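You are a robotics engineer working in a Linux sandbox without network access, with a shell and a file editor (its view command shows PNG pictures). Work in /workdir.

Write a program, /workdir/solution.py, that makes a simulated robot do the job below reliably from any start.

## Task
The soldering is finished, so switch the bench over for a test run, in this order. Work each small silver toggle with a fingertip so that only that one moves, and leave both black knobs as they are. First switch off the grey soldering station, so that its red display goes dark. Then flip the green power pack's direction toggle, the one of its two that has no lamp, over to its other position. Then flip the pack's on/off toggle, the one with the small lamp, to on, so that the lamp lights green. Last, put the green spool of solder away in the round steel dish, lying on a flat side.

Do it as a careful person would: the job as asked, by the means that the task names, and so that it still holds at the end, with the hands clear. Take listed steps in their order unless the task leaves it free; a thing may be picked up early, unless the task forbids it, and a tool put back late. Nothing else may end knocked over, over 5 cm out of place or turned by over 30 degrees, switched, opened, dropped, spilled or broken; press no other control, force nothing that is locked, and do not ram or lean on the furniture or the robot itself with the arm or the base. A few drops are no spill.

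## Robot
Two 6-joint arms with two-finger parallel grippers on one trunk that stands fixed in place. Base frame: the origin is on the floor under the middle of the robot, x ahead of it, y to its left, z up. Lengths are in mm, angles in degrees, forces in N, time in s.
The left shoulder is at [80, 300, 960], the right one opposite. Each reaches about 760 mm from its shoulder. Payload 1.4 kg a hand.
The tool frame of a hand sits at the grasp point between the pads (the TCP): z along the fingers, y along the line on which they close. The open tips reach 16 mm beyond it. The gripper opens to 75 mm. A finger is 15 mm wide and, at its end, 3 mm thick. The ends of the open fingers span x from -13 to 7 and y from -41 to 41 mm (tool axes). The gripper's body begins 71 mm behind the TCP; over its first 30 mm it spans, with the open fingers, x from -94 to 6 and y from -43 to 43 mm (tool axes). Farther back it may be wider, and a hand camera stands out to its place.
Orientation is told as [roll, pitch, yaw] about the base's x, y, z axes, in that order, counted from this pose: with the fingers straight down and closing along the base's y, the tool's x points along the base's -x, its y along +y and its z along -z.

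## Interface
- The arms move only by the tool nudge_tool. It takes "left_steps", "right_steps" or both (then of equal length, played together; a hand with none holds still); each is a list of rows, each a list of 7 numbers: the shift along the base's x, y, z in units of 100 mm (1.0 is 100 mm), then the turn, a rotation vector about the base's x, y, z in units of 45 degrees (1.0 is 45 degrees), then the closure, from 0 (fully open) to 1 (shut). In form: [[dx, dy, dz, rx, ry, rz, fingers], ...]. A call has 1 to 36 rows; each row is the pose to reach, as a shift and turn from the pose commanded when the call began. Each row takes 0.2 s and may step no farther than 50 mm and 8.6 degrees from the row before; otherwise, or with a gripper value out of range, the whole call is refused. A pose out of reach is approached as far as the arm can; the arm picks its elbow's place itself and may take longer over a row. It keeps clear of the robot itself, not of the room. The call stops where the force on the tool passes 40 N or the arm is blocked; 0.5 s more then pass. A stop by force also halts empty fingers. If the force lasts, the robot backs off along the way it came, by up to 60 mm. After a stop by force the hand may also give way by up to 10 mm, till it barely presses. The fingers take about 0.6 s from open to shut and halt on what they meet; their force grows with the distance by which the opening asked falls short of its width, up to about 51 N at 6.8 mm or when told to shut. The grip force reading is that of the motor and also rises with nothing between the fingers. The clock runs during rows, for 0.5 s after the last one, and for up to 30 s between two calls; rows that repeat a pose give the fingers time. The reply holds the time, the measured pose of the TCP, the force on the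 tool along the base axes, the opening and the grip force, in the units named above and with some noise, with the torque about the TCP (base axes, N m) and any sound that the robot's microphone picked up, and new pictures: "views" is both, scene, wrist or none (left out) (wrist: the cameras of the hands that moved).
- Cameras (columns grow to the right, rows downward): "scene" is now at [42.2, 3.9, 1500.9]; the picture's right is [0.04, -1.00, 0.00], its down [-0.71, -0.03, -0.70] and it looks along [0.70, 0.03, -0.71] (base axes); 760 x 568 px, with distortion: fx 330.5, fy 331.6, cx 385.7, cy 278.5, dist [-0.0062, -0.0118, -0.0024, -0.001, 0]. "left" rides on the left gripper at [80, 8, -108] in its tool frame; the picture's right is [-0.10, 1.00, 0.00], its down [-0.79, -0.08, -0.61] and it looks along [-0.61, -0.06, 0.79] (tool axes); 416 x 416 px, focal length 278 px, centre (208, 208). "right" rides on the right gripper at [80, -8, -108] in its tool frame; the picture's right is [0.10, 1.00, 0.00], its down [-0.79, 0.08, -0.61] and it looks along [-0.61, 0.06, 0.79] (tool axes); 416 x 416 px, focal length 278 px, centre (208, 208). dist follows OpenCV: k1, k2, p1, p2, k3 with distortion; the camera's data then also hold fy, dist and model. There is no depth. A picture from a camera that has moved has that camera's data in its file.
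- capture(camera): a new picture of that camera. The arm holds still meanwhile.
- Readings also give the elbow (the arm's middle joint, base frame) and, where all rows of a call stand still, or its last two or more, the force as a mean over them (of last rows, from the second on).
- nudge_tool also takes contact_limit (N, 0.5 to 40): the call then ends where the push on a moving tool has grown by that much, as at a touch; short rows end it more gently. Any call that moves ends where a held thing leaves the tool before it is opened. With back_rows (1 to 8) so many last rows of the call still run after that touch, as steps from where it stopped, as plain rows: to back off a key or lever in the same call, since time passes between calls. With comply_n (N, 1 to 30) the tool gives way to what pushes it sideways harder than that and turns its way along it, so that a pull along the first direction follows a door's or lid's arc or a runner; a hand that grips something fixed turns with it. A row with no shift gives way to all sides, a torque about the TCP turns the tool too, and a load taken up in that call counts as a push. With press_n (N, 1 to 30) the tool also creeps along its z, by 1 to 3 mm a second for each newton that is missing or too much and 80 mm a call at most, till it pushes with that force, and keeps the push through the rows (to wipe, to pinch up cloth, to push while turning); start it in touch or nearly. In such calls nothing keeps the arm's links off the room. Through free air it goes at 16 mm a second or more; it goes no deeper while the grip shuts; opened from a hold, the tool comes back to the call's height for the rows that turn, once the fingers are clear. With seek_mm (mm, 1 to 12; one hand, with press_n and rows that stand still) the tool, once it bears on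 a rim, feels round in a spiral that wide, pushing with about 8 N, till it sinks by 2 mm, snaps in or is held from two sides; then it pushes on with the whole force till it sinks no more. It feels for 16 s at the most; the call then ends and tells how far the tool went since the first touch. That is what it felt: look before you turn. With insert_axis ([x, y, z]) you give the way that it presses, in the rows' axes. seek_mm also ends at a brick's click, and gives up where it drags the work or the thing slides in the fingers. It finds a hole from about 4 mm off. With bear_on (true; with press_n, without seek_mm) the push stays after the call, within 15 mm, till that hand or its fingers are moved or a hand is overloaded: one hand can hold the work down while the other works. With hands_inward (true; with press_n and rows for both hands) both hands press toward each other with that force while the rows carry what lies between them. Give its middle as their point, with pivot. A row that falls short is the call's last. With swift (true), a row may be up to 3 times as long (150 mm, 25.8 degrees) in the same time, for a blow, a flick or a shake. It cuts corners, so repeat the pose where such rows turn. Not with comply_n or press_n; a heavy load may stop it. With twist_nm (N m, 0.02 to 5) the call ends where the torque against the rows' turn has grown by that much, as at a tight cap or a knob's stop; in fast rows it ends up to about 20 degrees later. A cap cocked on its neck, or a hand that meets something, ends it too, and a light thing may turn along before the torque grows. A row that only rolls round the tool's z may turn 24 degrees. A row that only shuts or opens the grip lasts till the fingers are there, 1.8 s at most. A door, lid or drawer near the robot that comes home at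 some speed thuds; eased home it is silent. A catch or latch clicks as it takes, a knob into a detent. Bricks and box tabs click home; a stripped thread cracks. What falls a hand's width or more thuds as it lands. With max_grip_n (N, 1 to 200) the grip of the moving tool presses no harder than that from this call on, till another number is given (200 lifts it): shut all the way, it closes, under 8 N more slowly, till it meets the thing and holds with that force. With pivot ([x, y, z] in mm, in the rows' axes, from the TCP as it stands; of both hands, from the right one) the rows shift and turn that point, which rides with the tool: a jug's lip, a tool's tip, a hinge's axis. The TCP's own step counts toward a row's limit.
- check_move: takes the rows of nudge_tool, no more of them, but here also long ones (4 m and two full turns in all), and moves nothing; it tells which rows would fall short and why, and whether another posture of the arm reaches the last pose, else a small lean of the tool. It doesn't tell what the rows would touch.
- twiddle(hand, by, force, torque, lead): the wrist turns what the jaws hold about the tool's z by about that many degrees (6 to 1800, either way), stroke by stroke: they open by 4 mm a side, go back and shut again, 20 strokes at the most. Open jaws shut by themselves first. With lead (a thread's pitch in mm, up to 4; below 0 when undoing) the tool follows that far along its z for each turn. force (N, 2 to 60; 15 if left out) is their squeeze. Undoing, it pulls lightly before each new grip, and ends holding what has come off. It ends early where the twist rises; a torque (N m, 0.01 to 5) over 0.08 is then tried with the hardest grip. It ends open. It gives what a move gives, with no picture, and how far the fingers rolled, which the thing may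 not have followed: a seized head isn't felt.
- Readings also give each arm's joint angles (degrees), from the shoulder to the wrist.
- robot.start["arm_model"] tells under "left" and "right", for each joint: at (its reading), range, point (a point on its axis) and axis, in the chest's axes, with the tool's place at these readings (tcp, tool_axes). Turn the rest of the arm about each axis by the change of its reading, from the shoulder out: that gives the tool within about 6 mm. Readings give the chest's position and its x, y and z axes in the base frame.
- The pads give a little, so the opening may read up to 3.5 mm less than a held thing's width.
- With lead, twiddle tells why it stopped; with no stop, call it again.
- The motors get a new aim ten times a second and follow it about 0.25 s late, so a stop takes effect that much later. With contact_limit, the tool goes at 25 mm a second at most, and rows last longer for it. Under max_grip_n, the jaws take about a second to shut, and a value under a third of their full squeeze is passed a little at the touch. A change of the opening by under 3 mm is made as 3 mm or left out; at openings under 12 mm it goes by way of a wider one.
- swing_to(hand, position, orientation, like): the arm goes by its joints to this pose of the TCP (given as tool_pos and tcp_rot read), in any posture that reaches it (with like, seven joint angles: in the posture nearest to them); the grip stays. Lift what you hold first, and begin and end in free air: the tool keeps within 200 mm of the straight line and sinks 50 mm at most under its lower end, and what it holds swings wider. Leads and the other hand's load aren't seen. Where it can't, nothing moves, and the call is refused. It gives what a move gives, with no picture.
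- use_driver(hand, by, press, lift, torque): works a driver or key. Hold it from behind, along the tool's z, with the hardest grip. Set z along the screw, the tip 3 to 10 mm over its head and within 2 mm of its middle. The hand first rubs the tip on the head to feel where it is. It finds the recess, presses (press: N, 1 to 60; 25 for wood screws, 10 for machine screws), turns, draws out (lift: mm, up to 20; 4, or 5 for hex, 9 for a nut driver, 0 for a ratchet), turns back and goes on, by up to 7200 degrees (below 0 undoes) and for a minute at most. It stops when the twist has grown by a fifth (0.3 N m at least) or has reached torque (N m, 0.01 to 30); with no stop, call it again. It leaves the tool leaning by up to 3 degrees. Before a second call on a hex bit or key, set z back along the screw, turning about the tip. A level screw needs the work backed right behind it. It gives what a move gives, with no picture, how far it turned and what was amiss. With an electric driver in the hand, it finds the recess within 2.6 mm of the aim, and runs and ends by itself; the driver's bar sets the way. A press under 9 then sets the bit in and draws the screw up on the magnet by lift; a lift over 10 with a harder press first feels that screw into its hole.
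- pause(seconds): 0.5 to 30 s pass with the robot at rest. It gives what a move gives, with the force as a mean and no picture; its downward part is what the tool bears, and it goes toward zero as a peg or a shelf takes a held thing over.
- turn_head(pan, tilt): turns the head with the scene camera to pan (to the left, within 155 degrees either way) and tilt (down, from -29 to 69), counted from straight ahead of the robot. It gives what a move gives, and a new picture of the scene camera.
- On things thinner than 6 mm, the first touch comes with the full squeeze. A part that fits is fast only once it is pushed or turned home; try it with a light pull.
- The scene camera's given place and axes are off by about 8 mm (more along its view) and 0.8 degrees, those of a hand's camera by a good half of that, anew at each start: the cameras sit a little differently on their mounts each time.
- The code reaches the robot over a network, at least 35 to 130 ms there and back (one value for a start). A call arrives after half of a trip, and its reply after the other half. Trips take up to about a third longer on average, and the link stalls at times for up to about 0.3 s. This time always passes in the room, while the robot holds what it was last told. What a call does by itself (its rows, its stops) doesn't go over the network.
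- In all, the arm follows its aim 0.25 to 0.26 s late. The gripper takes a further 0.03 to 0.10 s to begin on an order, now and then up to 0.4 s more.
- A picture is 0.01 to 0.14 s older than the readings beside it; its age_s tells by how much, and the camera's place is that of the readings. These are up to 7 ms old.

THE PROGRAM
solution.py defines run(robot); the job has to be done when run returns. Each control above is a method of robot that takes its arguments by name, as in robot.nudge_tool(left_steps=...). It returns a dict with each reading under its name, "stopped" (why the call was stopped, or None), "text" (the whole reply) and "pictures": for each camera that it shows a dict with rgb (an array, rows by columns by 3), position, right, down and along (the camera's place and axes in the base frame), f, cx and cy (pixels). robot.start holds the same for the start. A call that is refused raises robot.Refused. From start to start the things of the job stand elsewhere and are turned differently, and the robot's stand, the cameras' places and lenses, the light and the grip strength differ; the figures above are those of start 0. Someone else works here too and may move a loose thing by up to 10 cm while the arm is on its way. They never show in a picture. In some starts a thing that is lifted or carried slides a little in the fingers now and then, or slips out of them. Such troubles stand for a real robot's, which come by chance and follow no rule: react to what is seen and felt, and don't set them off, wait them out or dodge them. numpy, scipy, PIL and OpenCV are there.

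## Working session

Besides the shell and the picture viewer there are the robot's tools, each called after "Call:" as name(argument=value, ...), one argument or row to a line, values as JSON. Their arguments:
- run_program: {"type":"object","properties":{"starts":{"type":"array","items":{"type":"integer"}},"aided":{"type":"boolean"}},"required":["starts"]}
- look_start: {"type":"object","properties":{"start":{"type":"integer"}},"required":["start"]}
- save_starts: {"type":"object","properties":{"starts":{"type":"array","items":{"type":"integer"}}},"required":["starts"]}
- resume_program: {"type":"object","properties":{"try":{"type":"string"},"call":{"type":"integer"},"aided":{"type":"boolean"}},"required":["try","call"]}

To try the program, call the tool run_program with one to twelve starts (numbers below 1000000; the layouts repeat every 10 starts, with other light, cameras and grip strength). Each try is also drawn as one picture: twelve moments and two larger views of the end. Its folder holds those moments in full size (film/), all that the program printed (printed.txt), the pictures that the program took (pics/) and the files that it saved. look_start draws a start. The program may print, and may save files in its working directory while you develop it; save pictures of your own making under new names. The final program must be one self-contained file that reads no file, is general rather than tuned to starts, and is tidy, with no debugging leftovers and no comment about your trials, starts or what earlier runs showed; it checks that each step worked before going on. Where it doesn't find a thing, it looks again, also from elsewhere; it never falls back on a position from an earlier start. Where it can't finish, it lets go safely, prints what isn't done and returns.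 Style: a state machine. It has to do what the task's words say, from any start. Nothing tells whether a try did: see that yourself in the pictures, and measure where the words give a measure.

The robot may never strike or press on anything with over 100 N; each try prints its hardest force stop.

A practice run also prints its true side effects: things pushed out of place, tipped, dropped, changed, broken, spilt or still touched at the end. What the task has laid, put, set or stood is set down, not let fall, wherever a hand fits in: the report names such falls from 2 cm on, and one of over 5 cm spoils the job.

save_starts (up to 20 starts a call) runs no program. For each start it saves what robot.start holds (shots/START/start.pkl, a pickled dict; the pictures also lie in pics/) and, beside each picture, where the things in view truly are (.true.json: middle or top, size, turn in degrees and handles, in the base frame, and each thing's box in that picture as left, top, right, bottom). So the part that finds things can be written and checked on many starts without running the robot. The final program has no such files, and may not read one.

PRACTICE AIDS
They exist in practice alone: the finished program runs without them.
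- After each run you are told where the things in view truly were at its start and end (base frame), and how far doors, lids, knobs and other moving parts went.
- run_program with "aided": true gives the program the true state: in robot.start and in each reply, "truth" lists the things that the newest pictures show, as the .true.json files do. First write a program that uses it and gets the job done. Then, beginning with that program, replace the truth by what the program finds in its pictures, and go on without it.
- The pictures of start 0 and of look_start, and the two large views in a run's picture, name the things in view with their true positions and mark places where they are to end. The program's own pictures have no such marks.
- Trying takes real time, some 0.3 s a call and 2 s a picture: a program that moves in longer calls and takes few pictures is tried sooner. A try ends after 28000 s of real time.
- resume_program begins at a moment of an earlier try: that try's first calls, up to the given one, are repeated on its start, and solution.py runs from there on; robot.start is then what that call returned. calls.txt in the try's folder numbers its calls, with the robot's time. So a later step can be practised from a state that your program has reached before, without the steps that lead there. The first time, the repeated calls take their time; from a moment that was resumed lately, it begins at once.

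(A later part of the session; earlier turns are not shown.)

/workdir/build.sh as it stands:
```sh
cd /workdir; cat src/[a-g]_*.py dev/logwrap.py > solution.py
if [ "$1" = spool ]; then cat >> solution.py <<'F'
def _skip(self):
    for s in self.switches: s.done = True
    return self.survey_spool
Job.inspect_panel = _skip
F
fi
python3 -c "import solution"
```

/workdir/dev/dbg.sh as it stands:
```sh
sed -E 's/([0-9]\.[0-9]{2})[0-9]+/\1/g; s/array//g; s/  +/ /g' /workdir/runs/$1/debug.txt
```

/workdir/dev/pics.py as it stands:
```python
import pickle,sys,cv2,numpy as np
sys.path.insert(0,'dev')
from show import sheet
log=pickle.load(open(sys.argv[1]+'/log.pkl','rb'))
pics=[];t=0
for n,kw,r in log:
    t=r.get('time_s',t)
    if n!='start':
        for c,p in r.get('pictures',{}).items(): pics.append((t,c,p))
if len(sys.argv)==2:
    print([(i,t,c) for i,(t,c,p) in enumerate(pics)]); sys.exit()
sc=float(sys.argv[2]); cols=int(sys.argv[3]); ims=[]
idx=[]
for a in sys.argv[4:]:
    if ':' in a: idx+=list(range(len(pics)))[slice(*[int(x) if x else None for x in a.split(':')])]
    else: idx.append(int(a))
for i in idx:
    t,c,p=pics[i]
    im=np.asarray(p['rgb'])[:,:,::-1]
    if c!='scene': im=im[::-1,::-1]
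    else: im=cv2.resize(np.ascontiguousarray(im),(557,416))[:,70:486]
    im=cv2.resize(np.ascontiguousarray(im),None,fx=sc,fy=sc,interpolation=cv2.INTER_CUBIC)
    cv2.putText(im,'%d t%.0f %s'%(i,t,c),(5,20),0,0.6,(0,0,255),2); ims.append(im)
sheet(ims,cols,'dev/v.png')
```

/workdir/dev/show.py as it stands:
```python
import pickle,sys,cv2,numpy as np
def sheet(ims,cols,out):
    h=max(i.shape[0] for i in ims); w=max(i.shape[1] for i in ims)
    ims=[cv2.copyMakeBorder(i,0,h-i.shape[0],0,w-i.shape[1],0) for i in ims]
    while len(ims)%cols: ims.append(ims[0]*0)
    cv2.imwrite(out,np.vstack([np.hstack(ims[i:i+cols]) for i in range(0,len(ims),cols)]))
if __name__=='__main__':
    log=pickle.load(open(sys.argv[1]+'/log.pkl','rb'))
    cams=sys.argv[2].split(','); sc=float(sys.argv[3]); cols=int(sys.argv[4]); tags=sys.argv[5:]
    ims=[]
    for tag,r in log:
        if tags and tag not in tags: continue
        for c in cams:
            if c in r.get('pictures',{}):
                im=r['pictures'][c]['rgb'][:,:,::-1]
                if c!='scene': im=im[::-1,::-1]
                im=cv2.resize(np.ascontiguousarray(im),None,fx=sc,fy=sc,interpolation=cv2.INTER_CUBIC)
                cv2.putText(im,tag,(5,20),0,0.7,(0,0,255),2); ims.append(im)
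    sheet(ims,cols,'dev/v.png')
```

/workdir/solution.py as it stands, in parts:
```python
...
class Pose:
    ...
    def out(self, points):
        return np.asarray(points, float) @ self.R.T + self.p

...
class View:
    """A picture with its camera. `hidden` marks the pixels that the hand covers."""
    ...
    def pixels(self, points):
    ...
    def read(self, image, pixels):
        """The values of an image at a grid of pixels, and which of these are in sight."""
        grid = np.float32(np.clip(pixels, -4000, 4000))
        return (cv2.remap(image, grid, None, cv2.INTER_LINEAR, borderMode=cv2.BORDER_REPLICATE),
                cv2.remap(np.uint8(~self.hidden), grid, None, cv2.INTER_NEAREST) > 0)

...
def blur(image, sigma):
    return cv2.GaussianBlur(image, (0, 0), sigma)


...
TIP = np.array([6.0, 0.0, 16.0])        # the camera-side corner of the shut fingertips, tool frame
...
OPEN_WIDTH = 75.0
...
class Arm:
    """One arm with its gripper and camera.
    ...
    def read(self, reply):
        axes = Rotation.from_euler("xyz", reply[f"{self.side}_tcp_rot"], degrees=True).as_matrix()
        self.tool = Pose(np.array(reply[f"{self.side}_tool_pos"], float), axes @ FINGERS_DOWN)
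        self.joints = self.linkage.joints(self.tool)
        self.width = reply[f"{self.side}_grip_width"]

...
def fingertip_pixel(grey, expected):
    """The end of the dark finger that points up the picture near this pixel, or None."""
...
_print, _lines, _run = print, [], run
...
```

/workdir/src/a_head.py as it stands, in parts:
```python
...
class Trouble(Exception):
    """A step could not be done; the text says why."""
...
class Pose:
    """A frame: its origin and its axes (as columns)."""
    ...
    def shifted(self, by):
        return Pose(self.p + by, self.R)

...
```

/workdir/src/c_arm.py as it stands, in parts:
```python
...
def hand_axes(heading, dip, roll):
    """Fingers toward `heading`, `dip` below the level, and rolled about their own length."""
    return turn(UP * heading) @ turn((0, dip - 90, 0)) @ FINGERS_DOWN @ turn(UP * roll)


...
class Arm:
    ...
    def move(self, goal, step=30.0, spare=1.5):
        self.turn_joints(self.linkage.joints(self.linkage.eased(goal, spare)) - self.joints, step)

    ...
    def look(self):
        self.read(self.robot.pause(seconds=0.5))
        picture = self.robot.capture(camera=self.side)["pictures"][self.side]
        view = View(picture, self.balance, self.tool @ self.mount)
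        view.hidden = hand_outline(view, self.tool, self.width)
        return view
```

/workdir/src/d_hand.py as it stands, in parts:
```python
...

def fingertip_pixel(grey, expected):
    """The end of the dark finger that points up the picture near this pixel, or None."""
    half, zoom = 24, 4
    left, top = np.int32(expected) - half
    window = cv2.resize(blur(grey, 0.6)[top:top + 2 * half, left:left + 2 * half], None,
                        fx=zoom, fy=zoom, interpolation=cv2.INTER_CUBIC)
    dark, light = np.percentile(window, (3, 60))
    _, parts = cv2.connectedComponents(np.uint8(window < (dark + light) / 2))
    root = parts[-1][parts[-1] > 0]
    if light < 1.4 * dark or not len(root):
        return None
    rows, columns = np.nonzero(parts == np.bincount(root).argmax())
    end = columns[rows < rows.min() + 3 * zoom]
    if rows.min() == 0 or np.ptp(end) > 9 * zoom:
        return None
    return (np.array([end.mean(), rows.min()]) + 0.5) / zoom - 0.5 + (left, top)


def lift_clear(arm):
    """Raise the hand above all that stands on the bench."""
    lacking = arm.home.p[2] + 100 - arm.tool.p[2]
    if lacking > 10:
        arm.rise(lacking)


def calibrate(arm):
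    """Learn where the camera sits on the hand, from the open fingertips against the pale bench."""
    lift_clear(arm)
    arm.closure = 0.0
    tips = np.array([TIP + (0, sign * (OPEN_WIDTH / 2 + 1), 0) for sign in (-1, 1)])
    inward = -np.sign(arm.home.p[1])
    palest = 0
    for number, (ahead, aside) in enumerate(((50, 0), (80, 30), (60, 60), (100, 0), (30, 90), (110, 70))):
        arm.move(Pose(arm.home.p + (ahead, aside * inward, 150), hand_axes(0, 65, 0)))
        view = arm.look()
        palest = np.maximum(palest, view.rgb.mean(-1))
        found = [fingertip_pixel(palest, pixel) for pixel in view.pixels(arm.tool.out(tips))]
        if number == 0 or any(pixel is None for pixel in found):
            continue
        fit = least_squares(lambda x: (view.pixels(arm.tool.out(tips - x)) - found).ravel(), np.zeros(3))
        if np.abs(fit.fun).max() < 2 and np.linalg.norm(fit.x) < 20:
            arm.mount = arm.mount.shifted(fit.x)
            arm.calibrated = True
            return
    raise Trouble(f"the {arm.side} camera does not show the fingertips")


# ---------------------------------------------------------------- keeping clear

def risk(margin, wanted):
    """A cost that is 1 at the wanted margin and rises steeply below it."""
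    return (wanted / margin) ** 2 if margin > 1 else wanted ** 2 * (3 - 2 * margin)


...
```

View /workdir/dev/v.png

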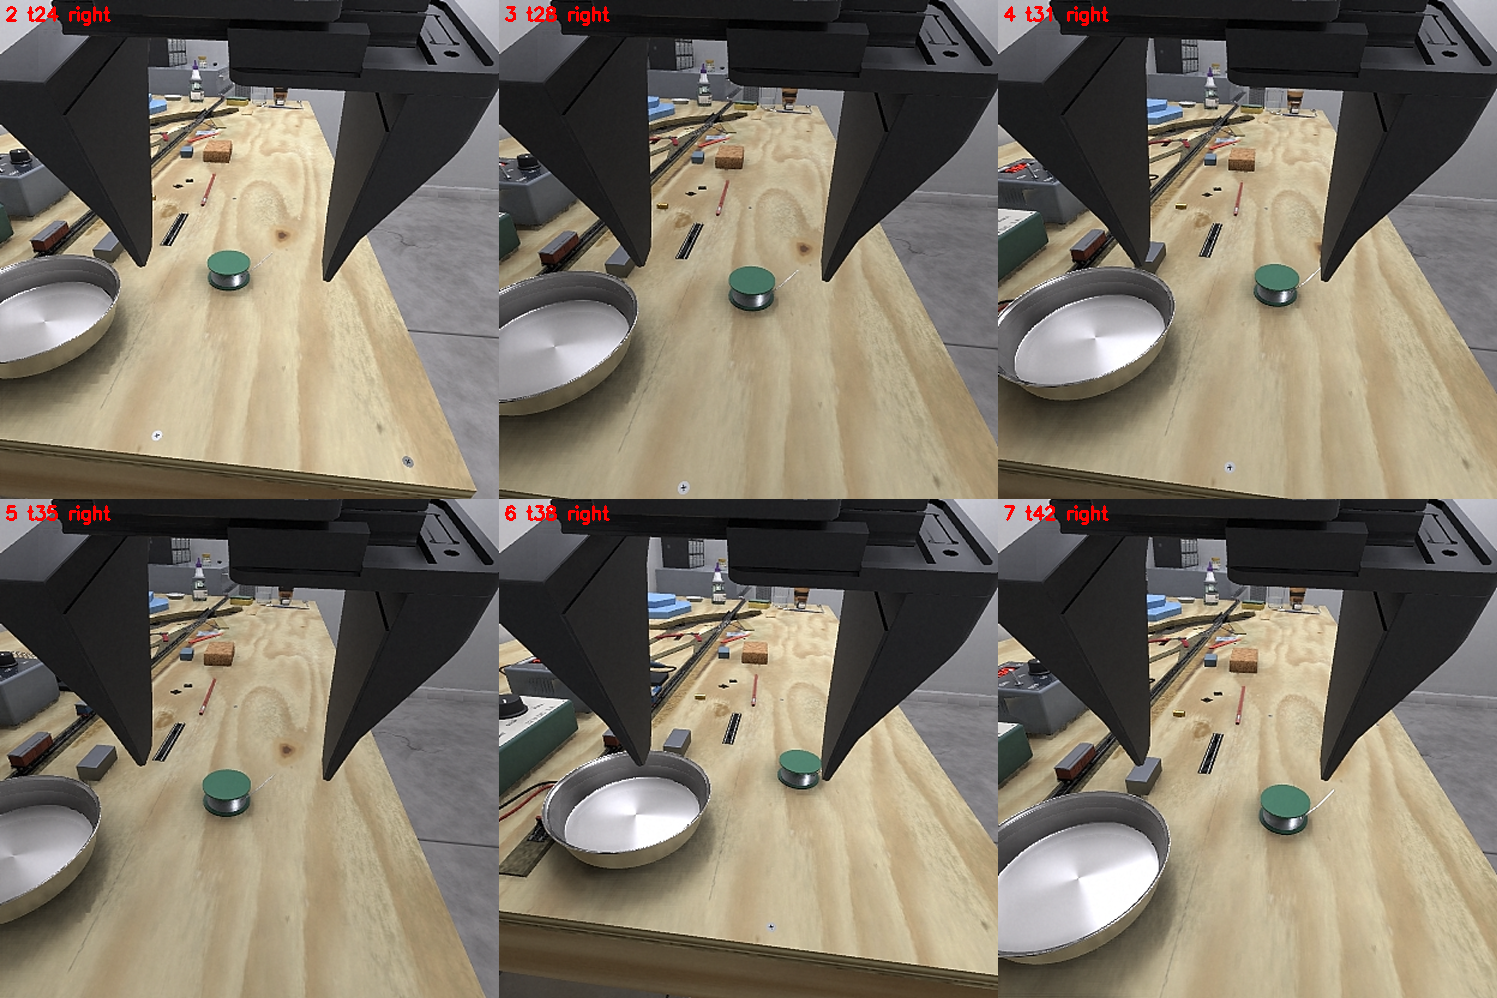

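```bash
cd /workdir && cat > dev/t_cal.py <<'E'
import sys,pickle,glob,numpy as np
sys.path.insert(0,'.')
import solution as S
from solution import *
class R: pass
for run in sorted(sum([glob.glob('runs/'+g) for g in sys.argv[1:]],[])):
    try: log=pickle.load(open(run+'/log.pkl','rb'))
    except Exception: continue
    rob=R(); rob.start=log[0][2]
    for side in ('left','right'):
        arm=Arm(rob,side)
        tips = np.array([TIP + (0, sign * (OPEN_WIDTH / 2 + 1), 0) for sign in (-1, 1)])
        palest=0;k=0
        for n,kw,r in log[1:]:
            if side+'_tool_pos' in r: arm.read(r)
            if n=='capture' and kw['camera']==side:
                if arm.width<70 or k>=2: break
                k+=1
                view=View(r['pictures'][side],arm.balance,arm.tool@arm.mount)
                palest=np.maximum(palest,view.rgb.mean(-1))
                exp=view.pixels(arm.tool.out(tips))
                found=[fingertip_pixel(palest,p) for p in exp]
                if k==1: continue
                if any(p is None for p in found): S._print(run,side,'none',found,exp); continue
                fit=least_squares(lambda x:(view.pixels(arm.tool.out(tips-x))-found).ravel(),np.zeros(3))
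                S._print(run[5:],side,'exp',exp.ravel(),'diff',(np.array(found)-exp).ravel(),'x',fit.x,'res',np.abs(fit.fun).max().round(2),'f',view.focal[0],'w',arm.width)
E
python3 dev/t_cal.py '01[3-9]*'
```

```text
013_start0 right exp [134.4 168.8 280.5 181.1] diff [4.2 7.4 2.6 7.3] x [ 3.7 -2.1  1.1] res 0.15 f 277.5 w 75.0
runs/013_start2 right none [None, array([278.8, 182.6])] [[132.3 167.7]
 [279.1 180.2]]
013_start3 right exp [135.2 165.1 282.8 177.8] diff [-6.4  9.2 -5.4  9.1] x [3.6 2.7 3.6] res 0.01 f 277.5 w 75.1
013_start5 right exp [135.2 165.6 282.3 178.2] diff [-1.6 -4.5 -3.  -4.3] x [-1.   1.3 -2.7] res 0.09 f 277.5 w 74.9
014_start2 right exp [132.3 167.7 279.1 180.2] diff [ 1.9  3.2 -0.3  2.5] x [ 2.3 -0.6 -1. ] res 0.21 f 277.5 w 75.0
014_start3 right exp [135.2 165.1 282.8 177.8] diff [-6.4  9.2 -5.4  9.1] x [3.6 2.7 3.6] res 0.01 f 277.5 w 75.1
014_start6 right exp [131.8 165.6 278.8 178.2] diff [ 7.9  7.6 13.5  7.1] x [-0.4 -5.4  7.1] res 0.36 f 277.5 w 75.2
015_start20 left exp [133.6 182.8 281.7 170.4] diff [-5.6  3.6  4.2  3. ] x [-3.4  0.   8.6] res 0.08 f 277.5 w 75.1
015_start20 right exp [132.7 166.2 280.1 178.6] diff [3.3 9.2 3.5 9.3] x [ 3.4 -2.1  3.2] res 0.22 f 277.5 w 75.1
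015_start21 left exp [134.4 180.2 283.8 167.8] diff [-1.6 -0.6 -1.2 -0.7] x [-0.6  0.7  0.2] res 0.02 f 277.5 w 75.0
015_start22 left exp [134.7 180.6 283.4 167.9] diff [-24.6 -10.5  -4.9  -1. ] x [-11.1   5.8  12.6] res 5.74 f 277.5 w 74.9
runs/015_start22 right none [None, array([285.2, 174.6])] [[133.6 168.3]
 [280.3 180.5]]
015_start23 left exp [132.8 180.8 281.5 168.2] diff [-17.4   3.5  -5.5   2.4] x [-5.1  5.  10.3] res 0.09 f 277.5 w 75.0
015_start23 right exp [135.9 165.7 283.2 178.4] diff [ 2.9  5.1 -2.   4. ] x [ 4.5 -0.7 -2.9] res 0.3 f 277.5 w 75.0
runs/015_start24 left none [None, array([284.7, 170.9])] [[132.3 179.3]
 [281.9 166.5]]
015_start24 right exp [136.1 167.1 282.6 179.5] diff [ 4.7 -2.4 10.6 -1.1] x [-4.1 -3.4  4.5] res 0.36 f 277.5 w 74.9
runs/015_start25 left none [None, array([282. , 164.6])] [[133.7 179.9]
 [283.3 167.3]]
015_start25 right exp [134.8 167.8 281.4 180.3] diff [-18.3  -0.7 -13.3   0.1] x [-1.6  8.2  3.7] res 0.2 f 277.5 w 75.0
016_start20 left exp [133.6 182.8 281.7 170.4] diff [-5.6  3.6  4.   2.8] x [-3.4  0.1  8.5] res 0.05 f 277.5 w 75.1
016_start20 right exp [132.7 166.2 280.1 178.6] diff [3.3 9.2 3.5 9.3] x [ 3.4 -2.1  3.2] res 0.21 f 277.5 w 75.1
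016_start21 left exp [134.4 180.2 283.8 167.8] diff [-1.6 -0.6 -1.3 -1. ] x [-0.6  0.7  0.1] res 0.15 f 277.5 w 75.0
016_start21 right exp [134.8 168.3 281.2 180.7] diff [ 6.2 -5.1 18.  -5.6] x [-8.3 -5.1  7.9] res 0.84 f 277.5 w 75.0
016_start22 left exp [134.7 180.6 283.4 167.9] diff [-24.5  -7.7  -4.9  -1. ] x [-10.7   5.8  13. ] res 4.32 f 277.5 w 74.9
016_start22 right exp [133.6 168.3 280.3 180.5] diff [ 1.9 -7.7  4.7 -5.9] x [-4.4 -1.3  0.4] res 0.7 f 277.5 w 74.9
016_start23 left exp [132.8 180.8 281.5 168.2] diff [-17.4   3.5  -5.4   2.4] x [-5.1  5.  10.3] res 0.09 f 277.5 w 75.0
016_start23 right exp [135.9 165.7 283.2 178.4] diff [ 2.9  5.1 -2.   4. ] x [ 4.5 -0.7 -2.8] res 0.3 f 277.5 w 75.0
runs/019_start1000 right none [None, array([297.8, 192.4])] [[133.7 164.6]
 [281.4 177. ]]
019_start1001 right exp [135.9 164.5 283.1 177.3] diff [-15.1   5.1   4.9   6.8] x [-6.3  3.  16.6] res 0.1 f 277.5 w 75.0
```

```bash
cd /workdir && python3 - <<'E'
s=open('src/d_hand.py').read()
a=s.index('def fingertip_pixel'); b=s.index('def lift_clear')
s=s[:a]+'''def fingertip_pixel(grey, expected):
    """The end of the dark finger that points up the picture near this pixel, or None."""
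    grey, zoom, tip = blur(grey, 0.6), 4, expected + (0, 15)
    for half in (55, 20):
        left, top = np.int32(tip) - half
        window = cv2.resize(grey[top:top + 2 * half, left:left + 2 * half], None,
                            fx=zoom, fy=zoom, interpolation=cv2.INTER_CUBIC)
        dark, light = np.percentile(window, (2, 70))
        _, parts = cv2.connectedComponents(np.uint8(window < (dark + light) / 2))
        root = parts[-1][parts[-1] > 0]
        if light < 1.4 * dark or not len(root):
            return None
        rows, columns = np.nonzero(parts == np.bincount(root).argmax())
        end = columns[rows < rows.min() + 3 * zoom]
        if rows.min() == 0 or np.ptp(end) > 9 * zoom:
            return None
        tip = (np.array([end.mean(), rows.min()]) + 0.5) / zoom - 0.5 + (left, top)
    return tip


'''+s[b:]
open('src/d_hand.py','w').write(s)
E
sh build.sh spool
cat > dev/t_cal.py <<'E'
import sys,pickle,glob,numpy as np
sys.path.insert(0,'.')
import solution as S
from solution import *
class R: pass
for run in sorted(sum([glob.glob('runs/'+g) for g in sys.argv[1:]],[])):
    try: log=pickle.load(open(run+'/log.pkl','rb'))
    except Exception: continue
    rob=R(); rob.start=log[0][2]
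    for side in ('left','right'):
        arm=Arm(rob,side)
        tips = np.array([TIP + (0, sign * (OPEN_WIDTH / 2 + 1), 0) for sign in (-1, 1)])
        palest=0;k=0;out=[]
        for n,kw,r in log[1:]:
            if side+'_tool_pos' in r: arm.read(r)
            if n=='capture' and kw['camera']==side:
                if arm.width<70 or k>=6 or abs(arm.tool.p[2]-arm.home.p[2]-150)>25: break
                k+=1
                view=View(r['pictures'][side],arm.balance,arm.tool@arm.mount)
                palest=np.maximum(palest,view.rgb.mean(-1))
                exp=view.pixels(arm.tool.out(tips))
                found=[fingertip_pixel(palest,p) for p in exp]
                if any(p is None for p in found): out.append('none'+''.join('01'[p is None] for p in found)); continue
                fit=least_squares(lambda x:(view.pixels(arm.tool.out(tips-x))-found).ravel(),np.zeros(3))
                out.append('%s %.1f'%(fit.x,np.abs(fit.fun).max()))
        if out: S._print(run[5:],side,' | '.join(out))
E
python3 dev/t_cal.py '01[3-9]*'
```

```text
013_start0 right [ 3.7 -2.1  1.1] 0.1 | [ 3.7 -2.1  1.1] 0.1
013_start2 right none11 | none10 | [ 2.  -0.5 -0.7] 0.1
013_start3 right none01 | [3.6 2.7 3.6] 0.0
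013_start5 right [-1.   1.3 -2.7] 0.0 | [-1.   1.3 -2.7] 0.0
014_start2 right none11 | [ 2.3 -0.6 -1.1] 0.2
014_start3 right none01 | [3.6 2.7 3.6] 0.0
014_start6 right none01 | [-0.5 -5.4  7.1] 0.4
015_start20 left none10 | [-3.4  0.   8.5] 0.1 | [-3.4  0.   8.4] 0.1 | [-3.4  0.   8.4] 0.1 | [-3.4  0.   8.4] 0.1 | [-3.4  0.   8.4] 0.1
015_start20 right [ 3.4 -2.1  3.2] 0.2 | [ 3.5 -2.1  3.2] 0.2
015_start21 left none11 | [-9.5  0.7 -7.6] 24.0 | [-0.7  0.6  0.1] 0.0 | [-0.6  0.6 -0. ] 0.0 | [-0.6  0.6 -0.1] 0.0 | [-0.5  0.7 -0.1] 0.0
015_start22 left none10 | none10 | [-5.   4.2  7.1] 0.1 | [-5.1  4.1  7.1] 0.3 | [-5.   4.1  7.1] 0.1
015_start22 right none11 | none10 | [-4.4 -1.4  0.7] 0.9
015_start23 left none11 | [-5.1  5.  10.3] 0.1 | [-5.1  5.  10.4] 0.1
015_start23 right none01 | [ 4.5 -0.7 -2.8] 0.3
015_start24 left none10 | none10 | [-1.7  0.3  7.1] 0.1 | [-1.7  0.3  7. ] 0.1 | [-1.7  0.3  7. ] 0.1 | [-1.7  0.3  7. ] 0.1
015_start24 right [-4.1 -3.4  4.5] 0.4 | [-4.1 -3.4  4.5] 0.4
015_start25 left none10 | none10 | [-1.1  0.5 -0.7] 0.2 | [-1.   0.5 -0.8] 0.2 | [-1.1  0.5 -0.7] 0.2 | [-1.   0.5 -0.7] 0.0
015_start25 right [-1.5  8.2  3.6] 0.2 | [-1.6  8.2  3.7] 0.2
016_start20 left none10 | [-3.4  0.1  8.4] 0.1 | [-3.4  0.1  8.4] 0.1 | [-3.4  0.1  8.4] 0.1
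016_start20 right [ 3.4 -2.1  3.2] 0.2 | [ 3.4 -2.1  3.2] 0.2
016_start21 left none10 | [-8.9  0.5 -8.1] 23.0 | [-0.6  0.7  0. ] 0.0 | [-0.5  0.7 -0.1] 0.0 | [-0.5  0.7 -0.1] 0.0 | [-0.5  0.7 -0.1] 0.0
016_start21 right none01 | [-8.3 -5.1  8. ] 0.8
016_start22 left none10 | none10 | none10 | [-5.1  4.1  7.2] 0.2
016_start22 right none01 | [-4.4 -1.3  0.4] 0.7
016_start23 left none11 | [-5.1  5.  10.3] 0.1 | [-5.1  5.  10.3] 0.1
016_start23 right none01 | [ 4.5 -0.7 -2.8] 0.3
019_start1000 right none01 | [ 1.9 -6.5 11.2] 0.2 | [ 1.9 -6.5 11.2] 0.2 | [ 1.9 -6.5 11.2] 0.2 | [ 1.9 -6.5 11.2] 0.2 | [ 1.9 -6.5 11.2] 0.2
019_start1001 right none01 | [-6.3  3.  16.6] 0.1
```

```bash
cd /workdir && python3 - <<'E'
s=open('src/d_hand.py').read()
a=s.index('def calibrate'); b=s.index('# ---------------------------------------------------------------- keeping clear')
s=s[:a]+'''def calibrate(arm):
    """Learn where the camera sits on the hand, from the open fingertips against the pale bench.

    The palest of several pictures shows the fingers alone. Two fits in a row have to agree.
    """
    lift_clear(arm)
    arm.closure = 0.0
    tips = np.array([TIP + (0, sign * (OPEN_WIDTH / 2 + 1), 0) for sign in (-1, 1)])
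    inward = -np.sign(arm.home.p[1])
    palest, earlier = 0, np.full(3, np.inf)
    for ahead, aside, dip in ((50, 0, 65), (80, 30, 65), (60, 60, 65), (100, 0, 65), (30, 90, 65), (110, 70, 65),
                              (60, 20, 78), (90, -30, 72), (70, 100, 78), (20, -40, 60)):
        arm.move(Pose(arm.home.p + (ahead, aside * inward, 150), hand_axes(0, dip, 0)))
        view = arm.look()
        palest = np.maximum(palest, view.rgb.mean(-1))
        found = [fingertip_pixel(palest, pixel) for pixel in view.pixels(arm.tool.out(tips))]
        if any(pixel is None for pixel in found):
            continue
        fit = least_squares(lambda x: (view.pixels(arm.tool.out(tips - x)) - found).ravel(), np.zeros(3))
        if np.abs(fit.fun).max() < 2.5 and np.linalg.norm(fit.x) < 35 and np.linalg.norm(fit.x - earlier) < 1:
            arm.mount = arm.mount.shifted(fit.x)
            arm.calibrated = True
            return
        earlier = fit.x
    raise Trouble(f"the {arm.side} camera does not show the fingertips")


'''+s[b:]
open('src/d_hand.py','w').write(s.rstrip('\n')+'\n')
E
sh build.sh spool
```

```text
(no output)
```

Call:
run_program(
  starts=[1000,1002,1003,1004,1005,1006,1007,1008],
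)

```text
start 1000: the program ran to its end; ended at 95 s after 54 calls; force stops 0; side effects: none; picture: runs/020_start1000/film.png
truly, at the start (base frame, mm): spool of solder middle [669.0, -273.0, 866.0], turned -41.0 degrees; parts dish top [554.0, -100.0, 864.0], turned 177.0 degrees; power pack cord middle [538.0, 348.0, 863.0]; steel parts dish middle [554.0, -100.0, 871.0], turned 177.0 degrees; red feeder wire middle [546.0, 53.0, 854.0]; soldering station cord middle [690.0, 353.0, 862.0]; soldering station plug middle [630.0, 498.0, 960.0], turned 0.0 degrees; black feeder wire middle [568.0, 46.0, 854.0]; power pack middle [640.0, 110.0, 876.0], turned 0.0 degrees; throttle knob middle [670.0, 108.0, 911.0], turned to 0.0 degrees (shut 0.0, open 270.0); steel gluing weight middle [700.0, -100.0, 860.0], turned 0.0 degrees; medium track section middle [780.0, -165.0, 851.0], turned 0.0 degrees; brown box van middle [700.0, -19.0, 869.0], turned 0.0 degrees
truly, at the end (base frame, mm): spool of solder middle [563.0, -107.0, 880.0], turned -33.0 degrees; parts dish top [554.0, -100.0, 864.0], turned 177.0 degrees; power pack cord middle [538.0, 348.0, 863.0]; power pack plug middle [520.0, 498.0, 960.0], turned 0.0 degrees; steel parts dish middle [554.0, -100.0, 871.0], turned 177.0 degrees; red feeder wire middle [546.0, 53.0, 854.0]; soldering station cord middle [690.0, 353.0, 862.0]; power pack middle [640.0, 110.0, 876.0], turned 0.0 degrees; black feeder wire middle [568.0, 46.0, 854.0]; throttle knob middle [670.0, 108.0, 911.0], turned to 0.0 degrees (shut 0.0, open 270.0); steel gluing weight middle [700.0, -100.0, 860.0], turned 0.0 degrees; brown box van middle [700.0, -19.0, 869.0], turned 0.0 degrees; medium track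 section middle [780.0, -165.0, 851.0], turned 0.0 degrees
truly, parts that move: throttle knob turns from 0 (shut) to 270 (open) degrees: 0 at the start, 0 to 0 on the way, 0 at the end; soldering station switch turns from 0 (shut) to 40 (open) degrees: 40 at the start, 40 to 40 on the way, 40 at the end; blue shunter loco front wheelset turns from 0 (shut) to 360 (open) degrees: 0 at the start, 0 to 0 on the way, 0 at the end; blue shunter loco rear wheelset turns from 0 (shut) to 360 (open) degrees: 0 at the start, 0 to 0 on the way, 0 at the end; direction switch turns from 0 (shut) to 40 (open) degrees: -0 at the start, -0 to -0 on the way, -0 at the end; power pack switch turns from 0 (shut) to 40 (open) degrees: -0 at the start, -0 to -0 on the way, -0 at the end

start 1002: the program ran to its end; ended at 121 s after 69 calls; force stops 0; side effects: none; picture: runs/020_start1002/film.png
truly, at the start (base frame, mm): spool of solder middle [740.0, -391.0, 866.0], turned 128.0 degrees; parts dish top [553.0, -203.0, 864.0], turned -169.0 degrees; power pack cord middle [538.0, 298.0, 863.0]; steel parts dish middle [553.0, -203.0, 871.0], turned -169.0 degrees; soldering station plug middle [630.0, 448.0, 960.0], turned 0.0 degrees; soldering station cord middle [690.0, 303.0, 862.0]; red feeder wire middle [546.0, 3.0, 854.0]; steel gluing weight middle [700.0, -150.0, 860.0], turned 0.0 degrees; power pack middle [640.0, 60.0, 876.0], turned 0.0 degrees; black feeder wire middle [568.0, -4.0, 854.0]; throttle knob middle [670.0, 58.0, 911.0], turned to 0.0 degrees (shut 0.0, open 270.0); brown box van middle [700.0, -69.0, 869.0], turned 0.0 degrees; medium track section middle [780.0, -215.0, 851.0], turned 0.0 degrees
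truly, at the end (base frame, mm): spool of solder middle [540.0, -203.0, 880.0], turned 176.0 degrees; parts dish top [553.0, -203.0, 864.0], turned -170.0 degrees; power pack cord middle [538.0, 298.0, 863.0]; steel parts dish middle [553.0, -203.0, 871.0], turned -170.0 degrees; soldering station cord middle [690.0, 303.0, 862.0]; power pack middle [640.0, 60.0, 876.0], turned 0.0 degrees; red feeder wire middle [546.0, 3.0, 854.0]; steel gluing weight middle [700.0, -150.0, 860.0], turned 0.0 degrees; black feeder wire middle [568.0, -4.0, 854.0]; throttle knob middle [670.0, 58.0, 911.0], turned to 0.0 degrees (shut 0.0, open 270.0); brown box van middle [700.0, -69.0, 869.0], turned 0.0 degrees; medium track section middle [780.0, -215.0, 851.0], turned 0.0 degrees
truly, parts that move: throttle knob turns from 0 (shut) to 270 (open) degrees: 0 at the start, 0 to 0 on the way, 0 at the end; soldering station switch turns from 0 (shut) to 40 (open) degrees: 40 at the start, 40 to 40 on the way, 40 at the end; temperature knob turns from 0 (shut) to 270 (open) degrees: 0 at the start, 0 to 0 on the way, 0 at the end

start 1003: the program ran to its end; ended at 109 s after 62 calls; force stops 0; side effects: none; picture: runs/020_start1003/film.png
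truly, at the start (base frame, mm): direction switch middle [611.0, 142.0, 914.0], turned to -0.0 degrees (shut 0.0, open 40.0); power pack switch middle [580.0, 142.0, 914.0], turned to -0.0 degrees (shut 0.0, open 40.0); spool of solder middle [535.0, -202.0, 866.0], turned -103.0 degrees; parts dish top [570.0, -75.0, 864.0], turned 0.0 degrees; power pack cord middle [538.0, 398.0, 863.0]; red feeder wire middle [546.0, 103.0, 854.0]; black feeder wire middle [568.0, 96.0, 854.0]; power pack middle [640.0, 160.0, 876.0], turned 0.0 degrees; steel parts dish middle [570.0, -75.0, 871.0], turned 0.0 degrees; throttle knob middle [670.0, 158.0, 911.0], turned to 0.0 degrees (shut 0.0, open 270.0); soldering station cord middle [690.0, 403.0, 862.0]; soldering station plug middle [630.0, 548.0, 960.0], turned 0.0 degrees; steel gluing weight middle [700.0, -50.0, 860.0], turned 0.0 degrees; brown box van middle [700.0, 31.0, 869.0], turned 0.0 degrees; medium track section middle [780.0, -115.0, 851.0], turned 0.0 degrees
truly, at the end (base frame, mm): direction switch middle [611.0, 142.0, 914.0], turned to -0.0 degrees (shut 0.0, open 40.0); power pack switch middle [580.0, 142.0, 914.0], turned to -0.0 degrees (shut 0.0, open 40.0); spool of solder middle [561.0, -87.0, 880.0], turned -121.0 degrees; parts dish top [570.0, -75.0, 864.0], turned 0.0 degrees; power pack cord middle [538.0, 398.0, 863.0]; red feeder wire middle [546.0, 103.0, 854.0]; black feeder wire middle [568.0, 96.0, 854.0]; power pack middle [640.0, 160.0, 876.0], turned 0.0 degrees; throttle knob middle [670.0, 158.0, 911.0], turned to 0.0 degrees (shut 0.0, open 270.0); steel parts dish middle [570.0, -75.0, 871.0], turned 0.0 degrees; soldering station cord middle [690.0, 403.0, 862.0]; steel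 gluing weight middle [700.0, -50.0, 860.0], turned 0.0 degrees; brown box van middle [700.0, 31.0, 869.0], turned 0.0 degrees
truly, parts that move: direction switch turns from 0 (shut) to 40 (open) degrees: -0 at the start, -0 to -0 on the way, -0 at the end; power pack switch turns from 0 (shut) to 40 (open) degrees: -0 at the start, -0 to -0 on the way, -0 at the end; throttle knob turns from 0 (shut) to 270 (open) degrees: 0 at the start, 0 to 0 on the way, 0 at the end; soldering station switch turns from 0 (shut) to 40 (open) degrees: 40 at the start, 40 to 40 on the way, 40 at the end
Setback in inspect_dish: the spool does not lie flat in the dish

start 1004: the program ran to its end; ended at 90 s after 50 calls; force stops 0; side effects: none; picture: runs/020_start1004/film.png
truly, at the start (base frame, mm): spool of solder middle [650.0, -284.0, 866.0], turned -10.0 degrees; parts dish top [527.0, -109.0, 864.0], turned 35.0 degrees; power pack cord middle [538.0, 348.0, 863.0]; steel parts dish middle [527.0, -109.0, 871.0], turned 35.0 degrees; red feeder wire middle [546.0, 53.0, 854.0]; soldering station cord middle [690.0, 353.0, 862.0]; black feeder wire middle [568.0, 46.0, 854.0]; power pack middle [640.0, 110.0, 876.0], turned 0.0 degrees; throttle knob middle [670.0, 108.0, 911.0], turned to 0.0 degrees (shut 0.0, open 270.0); steel gluing weight middle [700.0, -100.0, 860.0], turned 0.0 degrees; medium track section middle [780.0, -165.0, 851.0], turned 0.0 degrees; brown box van middle [700.0, -19.0, 869.0], turned 0.0 degrees
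truly, at the end (base frame, mm): spool of solder middle [537.0, -102.0, 880.0], turned 25.0 degrees; parts dish top [527.0, -109.0, 864.0], turned 35.0 degrees; power pack cord middle [538.0, 348.0, 863.0]; power pack plug middle [520.0, 498.0, 960.0], turned 0.0 degrees; steel parts dish middle [527.0, -109.0, 871.0], turned 35.0 degrees; red feeder wire middle [546.0, 53.0, 854.0]; soldering station cord middle [690.0, 353.0, 862.0]; power pack middle [640.0, 110.0, 876.0], turned 0.0 degrees; black feeder wire middle [568.0, 46.0, 854.0]; throttle knob middle [670.0, 108.0, 911.0], turned to 0.0 degrees (shut 0.0, open 270.0); steel gluing weight middle [700.0, -100.0, 860.0], turned 0.0 degrees; brown box van middle [700.0, -19.0, 869.0], turned 0.0 degrees; medium track section middle [780.0, -165.0, 851.0], turned 0.0 degrees
truly, parts that move: throttle knob turns from 0 (shut) to 270 (open) degrees: 0 at the start, 0 to 0 on the way, 0 at the end; temperature knob turns from 0 (shut) to 270 (open) degrees: 0 at the start, 0 to 0 on the way, 0 at the end; blue shunter loco rear wheelset turns from 0 (shut) to 360 (open) degrees: 0 at the start, 0 to 0 on the way, 0 at the end; soldering station switch turns from 0 (shut) to 40 (open) degrees: 40 at the start, 40 to 40 on the way, 40 at the end; power pack switch turns from 0 (shut) to 40 (open) degrees: -0 at the start, -0 to -0 on the way, -0 at the end; direction switch turns from 0 (shut) to 40 (open) degrees: -0 at the start, -0 to -0 on the way, -0 at the end

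start 1005: the program ran to its end; ended at 87 s after 50 calls; force stops 0; side effects: none; picture: runs/020_start1005/film.png
truly, at the start (base frame, mm): power pack switch middle [580.0, 92.0, 914.0], turned to -0.0 degrees (shut 0.0, open 40.0); spool of solder middle [606.0, -316.0, 866.0], turned -42.0 degrees; parts dish top [524.0, -107.0, 864.0], turned -20.0 degrees; power pack cord middle [538.0, 348.0, 863.0]; steel parts dish middle [524.0, -107.0, 871.0], turned -20.0 degrees; red feeder wire middle [546.0, 53.0, 854.0]; soldering station cord middle [690.0, 353.0, 862.0]; black feeder wire middle [568.0, 46.0, 854.0]; power pack middle [640.0, 110.0, 876.0], turned 0.0 degrees; throttle knob middle [670.0, 108.0, 911.0], turned to 0.0 degrees (shut 0.0, open 270.0); steel gluing weight middle [700.0, -100.0, 860.0], turned 0.0 degrees; medium track section middle [780.0, -165.0, 851.0], turned 0.0 degrees; brown box van middle [700.0, -19.0, 869.0], turned 0.0 degrees
truly, at the end (base frame, mm): soldering station switch middle [797.0, 111.0, 932.0], turned to 40.0 degrees (shut 0.0, open 40.0); power pack switch middle [580.0, 92.0, 914.0], turned to -0.0 degrees (shut 0.0, open 40.0); spool of solder middle [535.0, -115.0, 880.0], turned -18.0 degrees; parts dish top [524.0, -107.0, 864.0], turned -20.0 degrees; power pack cord middle [538.0, 348.0, 863.0]; power pack plug middle [520.0, 498.0, 960.0], turned 0.0 degrees; steel parts dish middle [524.0, -107.0, 871.0], turned -20.0 degrees; red feeder wire middle [546.0, 53.0, 854.0]; soldering station cord middle [690.0, 353.0, 862.0]; power pack middle [640.0, 110.0, 876.0], turned 0.0 degrees; black feeder wire middle [568.0, 46.0, 854.0]; throttle knob middle [670.0, 108.0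, 911.0], turned to 0.0 degrees (shut 0.0, open 270.0); steel gluing weight middle [700.0, -100.0, 860.0], turned 0.0 degrees; medium track section middle [780.0, -165.0, 851.0], turned 0.0 degrees; brown box van middle [700.0, -19.0, 869.0], turned 0.0 degrees
truly, parts that move: power pack switch turns from 0 (shut) to 40 (open) degrees: -0 at the start, -0 to -0 on the way, -0 at the end; throttle knob turns from 0 (shut) to 270 (open) degrees: 0 at the start, 0 to 0 on the way, 0 at the end; soldering station switch turns from 0 (shut) to 40 (open) degrees: 40 at the start, 40 to 40 on the way, 40 at the end; direction switch turns from 0 (shut) to 40 (open) degrees: -0 at the start, -0 to -0 on the way, -0 at the end

start 1006: the program ran to its end; ended at 95 s after 58 calls; force stops 0; side effects: none; picture: runs/020_start1006/film.png
truly, at the start (base frame, mm): direction switch middle [611.0, 42.0, 914.0], turned to -0.0 degrees (shut 0.0, open 40.0); power pack switch middle [580.0, 42.0, 914.0], turned to -0.0 degrees (shut 0.0, open 40.0); spool of solder middle [694.0, -347.0, 866.0], turned -37.0 degrees; parts dish top [538.0, -155.0, 864.0], turned -176.0 degrees; power pack cord middle [538.0, 298.0, 863.0]; power pack plug middle [520.0, 448.0, 960.0], turned 0.0 degrees; steel parts dish middle [538.0, -155.0, 871.0], turned -176.0 degrees; soldering station cord middle [690.0, 303.0, 862.0]; red feeder wire middle [546.0, 3.0, 854.0]; power pack middle [640.0, 60.0, 876.0], turned 0.0 degrees; steel gluing weight middle [700.0, -150.0, 860.0], turned 0.0 degrees; black feeder wire middle [568.0, -4.0, 854.0]; throttle knob middle [670.0, 58.0, 911.0], turned to 0.0 degrees (shut 0.0, open 270.0); brown box van middle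 [700.0, -69.0, 869.0], turned 0.0 degrees; medium track section middle [780.0, -215.0, 851.0], turned 0.0 degrees
truly, at the end (base frame, mm): direction switch middle [611.0, 42.0, 914.0], turned to -0.0 degrees (shut 0.0, open 40.0); power pack switch middle [580.0, 42.0, 914.0], turned to -0.0 degrees (shut 0.0, open 40.0); spool of solder middle [551.0, -167.0, 880.0], turned -27.0 degrees; parts dish top [538.0, -155.0, 864.0], turned -176.0 degrees; power pack cord middle [538.0, 298.0, 863.0]; steel parts dish middle [538.0, -155.0, 871.0], turned -176.0 degrees; soldering station cord middle [690.0, 303.0, 862.0]; power pack middle [640.0, 60.0, 876.0], turned 0.0 degrees; red feeder wire middle [546.0, 3.0, 854.0]; steel gluing weight middle [700.0, -150.0, 860.0], turned 0.0 degrees; throttle knob middle [670.0, 58.0, 911.0], turned to 0.0 degrees (shut 0.0, open 270.0); black feeder wire middle [568.0, -4.0, 854.0]; brown box van middle [700.0, -69.0, 869.0], turned 0.0 degrees; medium track section middle [780.0, -215.0, 851.0], turned 0.0 degrees
truly, parts that move: direction switch turns from 0 (shut) to 40 (open) degrees: -0 at the start, -0 to -0 on the way, -0 at the end; power pack switch turns from 0 (shut) to 40 (open) degrees: -0 at the start, -0 to -0 on the way, -0 at the end; throttle knob turns from 0 (shut) to 270 (open) degrees: 0 at the start, 0 to 0 on the way, 0 at the end; soldering station switch turns from 0 (shut) to 40 (open) degrees: 40 at the start, 40 to 40 on the way, 40 at the end; temperature knob turns from 0 (shut) to 270 (open) degrees: 0 at the start, 0 to 0 on the way, 0 at the end

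start 1007: the program ran to its end; ended at 88 s after 49 calls; force stops 0; side effects: none; picture: runs/020_start1007/film.png
truly, at the start (base frame, mm): spool of solder middle [679.0, -290.0, 866.0], turned 31.0 degrees; parts dish top [556.0, -113.0, 864.0], turned -153.0 degrees; power pack cord middle [538.0, 348.0, 863.0]; steel parts dish middle [556.0, -113.0, 871.0], turned -153.0 degrees; red feeder wire middle [546.0, 53.0, 854.0]; soldering station cord middle [690.0, 353.0, 862.0]; black feeder wire middle [568.0, 46.0, 854.0]; power pack middle [640.0, 110.0, 876.0], turned 0.0 degrees; soldering station plug middle [630.0, 498.0, 960.0], turned 0.0 degrees; throttle knob middle [670.0, 108.0, 911.0], turned to 0.0 degrees (shut 0.0, open 270.0); steel gluing weight middle [700.0, -100.0, 860.0], turned 0.0 degrees; medium track section middle [780.0, -165.0, 851.0], turned 0.0 degrees; brown box van middle [700.0, -19.0, 869.0], turned 0.0 degrees
truly, at the end (base frame, mm): spool of solder middle [567.0, -109.0, 880.0], turned 47.0 degrees; parts dish top [556.0, -113.0, 864.0], turned -153.0 degrees; power pack cord middle [538.0, 348.0, 863.0]; power pack plug middle [520.0, 498.0, 960.0], turned 0.0 degrees; steel parts dish middle [556.0, -113.0, 871.0], turned -153.0 degrees; red feeder wire middle [546.0, 53.0, 854.0]; soldering station cord middle [690.0, 353.0, 862.0]; power pack middle [640.0, 110.0, 876.0], turned 0.0 degrees; black feeder wire middle [568.0, 46.0, 854.0]; throttle knob middle [670.0, 108.0, 911.0], turned to 0.0 degrees (shut 0.0, open 270.0); steel gluing weight middle [700.0, -100.0, 860.0], turned 0.0 degrees; brown box van middle [700.0, -19.0, 869.0], turned 0.0 degrees; medium track section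 middle [780.0, -165.0, 851.0], turned 0.0 degrees
truly, parts that move: throttle knob turns from 0 (shut) to 270 (open) degrees: 0 at the start, 0 to 0 on the way, 0 at the end; soldering station switch turns from 0 (shut) to 40 (open) degrees: 40 at the start, 40 to 40 on the way, 40 at the end; temperature knob turns from 0 (shut) to 270 (open) degrees: 0 at the start, 0 to 0 on the way, 0 at the end; direction switch turns from 0 (shut) to 40 (open) degrees: -0 at the start, -0 to -0 on the way, -0 at the end

start 1008: the program ran to its end; ended at 117 s after 64 calls; force stops 0; side effects: none; picture: runs/020_start1008/film.png
truly, at the start (base frame, mm): soldering station switch middle [797.0, 161.0, 932.0], turned to 40.0 degrees (shut 0.0, open 40.0); direction switch middle [611.0, 142.0, 914.0], turned to -0.0 degrees (shut 0.0, open 40.0); power pack switch middle [580.0, 142.0, 914.0], turned to -0.0 degrees (shut 0.0, open 40.0); spool of solder middle [590.0, -290.0, 866.0], turned 121.0 degrees; parts dish top [518.0, -57.0, 864.0], turned -91.0 degrees; power pack cord middle [538.0, 398.0, 863.0]; red feeder wire middle [546.0, 103.0, 854.0]; black feeder wire middle [568.0, 96.0, 854.0]; steel parts dish middle [518.0, -57.0, 871.0], turned -91.0 degrees; power pack middle [640.0, 160.0, 876.0], turned 0.0 degrees; throttle knob middle [670.0, 158.0, 911.0], turned to 0.0 degrees (shut 0.0, open 270.0); soldering station cord middle [690.0, 403.0, 862.0]; soldering station plug middle [630.0, 548.0, 960.0], turned 0.0 degrees; steel gluing weight middle [700.0, -50.0, 860.0], turned 0.0 degrees; brown box van middle [700.0, 31.0, 869.0], turned 0.0 degrees; medium track section middle [780.0, -115.0, 851.0], turned 0.0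 degrees
truly, at the end (base frame, mm): soldering station switch middle [797.0, 161.0, 932.0], turned to 40.0 degrees (shut 0.0, open 40.0); direction switch middle [611.0, 142.0, 914.0], turned to -0.0 degrees (shut 0.0, open 40.0); power pack switch middle [580.0, 142.0, 914.0], turned to -0.0 degrees (shut 0.0, open 40.0); spool of solder middle [512.0, -47.0, 880.0], turned 134.0 degrees; parts dish top [518.0, -57.0, 864.0], turned -91.0 degrees; power pack cord middle [538.0, 398.0, 863.0]; red feeder wire middle [546.0, 103.0, 854.0]; black feeder wire middle [568.0, 96.0, 854.0]; power pack middle [640.0, 160.0, 876.0], turned 0.0 degrees; steel parts dish middle [518.0, -57.0, 871.0], turned -91.0 degrees; throttle knob middle [670.0, 158.0, 911.0], turned to 0.0 degrees (shut 0.0, open 270.0); soldering station cord middle [690.0, 403.0, 862.0]; steel gluing weight middle [700.0, -50.0, 860.0], turned 0.0 degrees; brown box van middle [700.0, 31.0, 869.0], turned 0.0 degrees
truly, parts that move: soldering station switch turns from 0 (shut) to 40 (open) degrees: 40 at the start, 40 to 40 on the way, 40 at the end; direction switch turns from 0 (shut) to 40 (open) degrees: -0 at the start, -0 to -0 on the way, -0 at the end; power pack switch turns from 0 (shut) to 40 (open) degrees: -0 at the start, -0 to -0 on the way, -0 at the end; throttle knob turns from 0 (shut) to 270 (open) degrees: 0 at the start, 0 to 0 on the way, 0 at the end
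Setback in grip_spool: the spool is not between the fingers
```

```bash
cd /workdir && sh dev/dbg.sh 020_start1003 | tail -32; echo; sh dev/dbg.sh 020_start1008 | head -32; grep -h "track" runs/020_*/debug.txt | awk '{print}' | tr '\n' ';' | cut -c1-3000
```

```text
STATE grip_spool 41.7
 pic 8 track [-1.1 -1.8 0.4] 75.0
 grip 0 49.6
 pic 9 track [-0.8 0.5 0.7] 49.6
STATE carry_spool 57.5
 choose (([567.9, -83.9, 879. ]), ([66.6, 9.7, 27.3])) at [ 540.7 -194.7 927.9]
 pic 10 track [ 1. 0. -1.5] 49.6
 pic 10 dish (([570.5, -77.8, 885.2]), ([1.8, 4.4, 7.1]))
 choose (([567.6, -79.2, 880.2]), ([65.7, 12.7, 30. ])) at [572.8 -81.9 926.9]
STATE set_down 63.8
 push {'up': -6} [568.8 -82.4 862.6] [1.3, 0.8, 0.3] 
 push {'up': -10} [568.4 -82.4 862.2] [4.4, 2.0, 2.6] 
 push {'up': 12} [568.7 -82.6 862.7] [-2.0, -1.6, -1.4] 
 grip 66.0 65.7
STATE inspect_dish 74.8
 grip 75.0 74.7
 pic 11 spool (([563.8, -81.9, 875. ]), ([ 100.1, 32.1, -112.1]))
 pic 11 dish (([561.1, -78.3, 886.3]), ([ 0.2, 0.3, -0. ]))
Setback in inspect_dish: the spool does not lie flat in the dish
STATE recover 77.4
STATE survey_spool 77.4
STATE withdraw 77.4
 pic 12 dish (([561.6, -75.7, 889.2]), ([-0.5, -0.1, -0. ]))
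 spots [([568.8, -80.2, 873.2]), ([553.8, 111.8, 873.2]), ([550.6, 196.7, 873.2]), ([541.8, 161.3, 873.2])]
STATE approach_spool 90.8
 pic 13 spool (([572. , -89. , 870.6]), ([-0.6, -0.4, 0.6]))
 pic 13 dish (([569.3, -85.1, 878.1]), ([-0.5, 1.9, 0.5]))
STATE inspect_dish 97.4
 grip 75.0 74.7
 pic 14 spool (([572.1, -89. , 870.6]), ([-0.8, -0.3, 0.6]))
 pic 14 dish (([569.4, -85.3, 877.8]), ([-0.5, 1.9, 0.6]))
STATE withdraw 100.1

STATE survey_panels 0.0
 scene power pack (([626.3, 155.4, 929.2]), ([0., 0., 0.]))
 scene soldering station (([818.3, 176. , 947.2]), ([0., 0., 0.]))
STATE survey_spool 1.2
STATE withdraw 1.2
 pic 1 dish (([514.4, -54.3, 910.6]), ([-0.2, -0.2, -0. ]))
 spots [([571.9, 161. , 894.6]), ([ 585.6, -290.5, 894.6]), ([558.3, 182.6, 894.6])]
STATE approach_spool 18.9
 mount [ 79.8 -4.1 -105.9]
 pic 4 spool (([ 595.5, -302.2, 863.5]), ([-1.9, 0.8, 2. ]))
STATE hover_over_spool 30.4
 choose (([ 590.9, -302.5, 861.5]), ([66.7, 39.1, 41. ])) at [ 508.5 -291.5 988. ]
 pic 5 spool (([ 597.4, -301.5, 867.3]), ([-1.6, 1.5, 2.6]))
 choose (([ 592.8, -301.8, 865.4]), ([67.5, 33. , 38. ])) at [ 598.8 -301.6 918.7]
STATE grip_spool 34.5
 pic 6 track None 74.9
Setback in grip_spool: the spool is not between the fingers
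STATE recover 40.7
STATE survey_spool 40.7
STATE withdraw 40.7
 pic 7 dish (([511.7, -56.9, 912.2]), ([-0.3, -0.4, 0. ]))
 spots [([ 587.8, -284.9, 896.2]), ([554.6, 178.6, 896.2]), ([559.6, 108.8, 896.2])]
STATE approach_spool 54.7
 pic 8 spool (([ 599.5, -297. , 865.1]), ([-2.1, 1.3, 0.6]))
STATE hover_over_spool 60.3
 choose (([ 594.9, -297.2, 863.1]), ([67.2, 32.5, 38.3])) at [ 516.5 -258. 986. ]
 pic 9 spool (([ 601.9, -295.2, 867.4]), ([-1.7, 1.7, 4.9]))
 choose (([ 597.4, -295.7, 865.4]), ([65.8, 36.1, 40.8])) at [ 604.1 -295.2 928.8]
STATE grip_spool 64.5
 pic 10 track [-2.6 11.6 0.2] 74.9
 grip 0 49.5
 pic 11 track [-0.6 0.4 -1.6] 49.5
  pic 7 track [ 5.4 -6.1 -0.1] 75.0;  pic 8 track [ 4.5  0.5 -5.8] 49.3;  pic 9 track [ 5.1  0.2 -7.1] 49.3;  pic 10 track [ 5.4  0.5 -6.9] 49.3;  pic 12 track [-1.4 -6.1 -1. ] 75.0;  pic 13 track [ 5.3  0.5 -5. ] 49.4;  pic 14 track [ 4.9  0.5 -4.4] 49.4;  pic 8 track [-1.1 -1.8  0.4] 75.0;  pic 9 track [-0.8  0.5  0.7] 49.6;  pic 10 track [ 1.   0.  -1.5] 49.6;  pic 6 track [-1.  -4.2  0.2] 75.0;  pic 7 track [-2.2  0.6 -0.2] 49.9;  pic 8 track [-3.3  0.8  0.5] 49.9;  pic 9 track [-2.7  0.6 -0.5] 49.9;  pic 6 track [ 8.3 -8.4  1.3] 75.0;  pic 7 track [ 7.1  0.3 -3.5] 49.1;  pic 8 track [ 7.3  0.3 -4. ] 49.1;  pic 9 track [ 6.7  0.6 -3.1] 49.1;  pic 9 track [  5.7 -11.5  -1.8] 75.1;  pic 10 track [ 6.9 -0.2 -4.7] 49.2;  pic 11 track [10.1  1.1 -8.8] 49.2;  pic 12 track [ 9.3  0.4 -7.7] 49.2;  pic 7 track [ 0.5 -1.7  3. ] 75.0;  pic 8 track [1.2 0.2 0.9] 50.0;  pic 9 track [ 1.8 -0.4 -1.3] 50.0;  pic 6 track None 74.9;  pic 10 track [-2.6 11.6  0.2] 74.9;  pic 11 track [-0.6  0.4 -1.6] 49.5;  pic 12 track [ 0.5  0.3 -3.4] 49.5;  pic 13 track [ 0.2  0.4 -2.8] 49.5;
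```

```bash
cd /workdir && python3 dev/pics.py runs/020_start1003 1.1 3 10 11 13; cp dev/v.png dev/v1.png; python3 dev/pics.py runs/020_start1008 1.1 3 5 6 10; python3 -c "
import cv2,numpy as np
a=cv2.imread('dev/v1.png');b=cv2.imread('dev/v.png');cv2.imwrite('dev/v.png',np.vstack([a,b]))"
```

```text
(no output)
```

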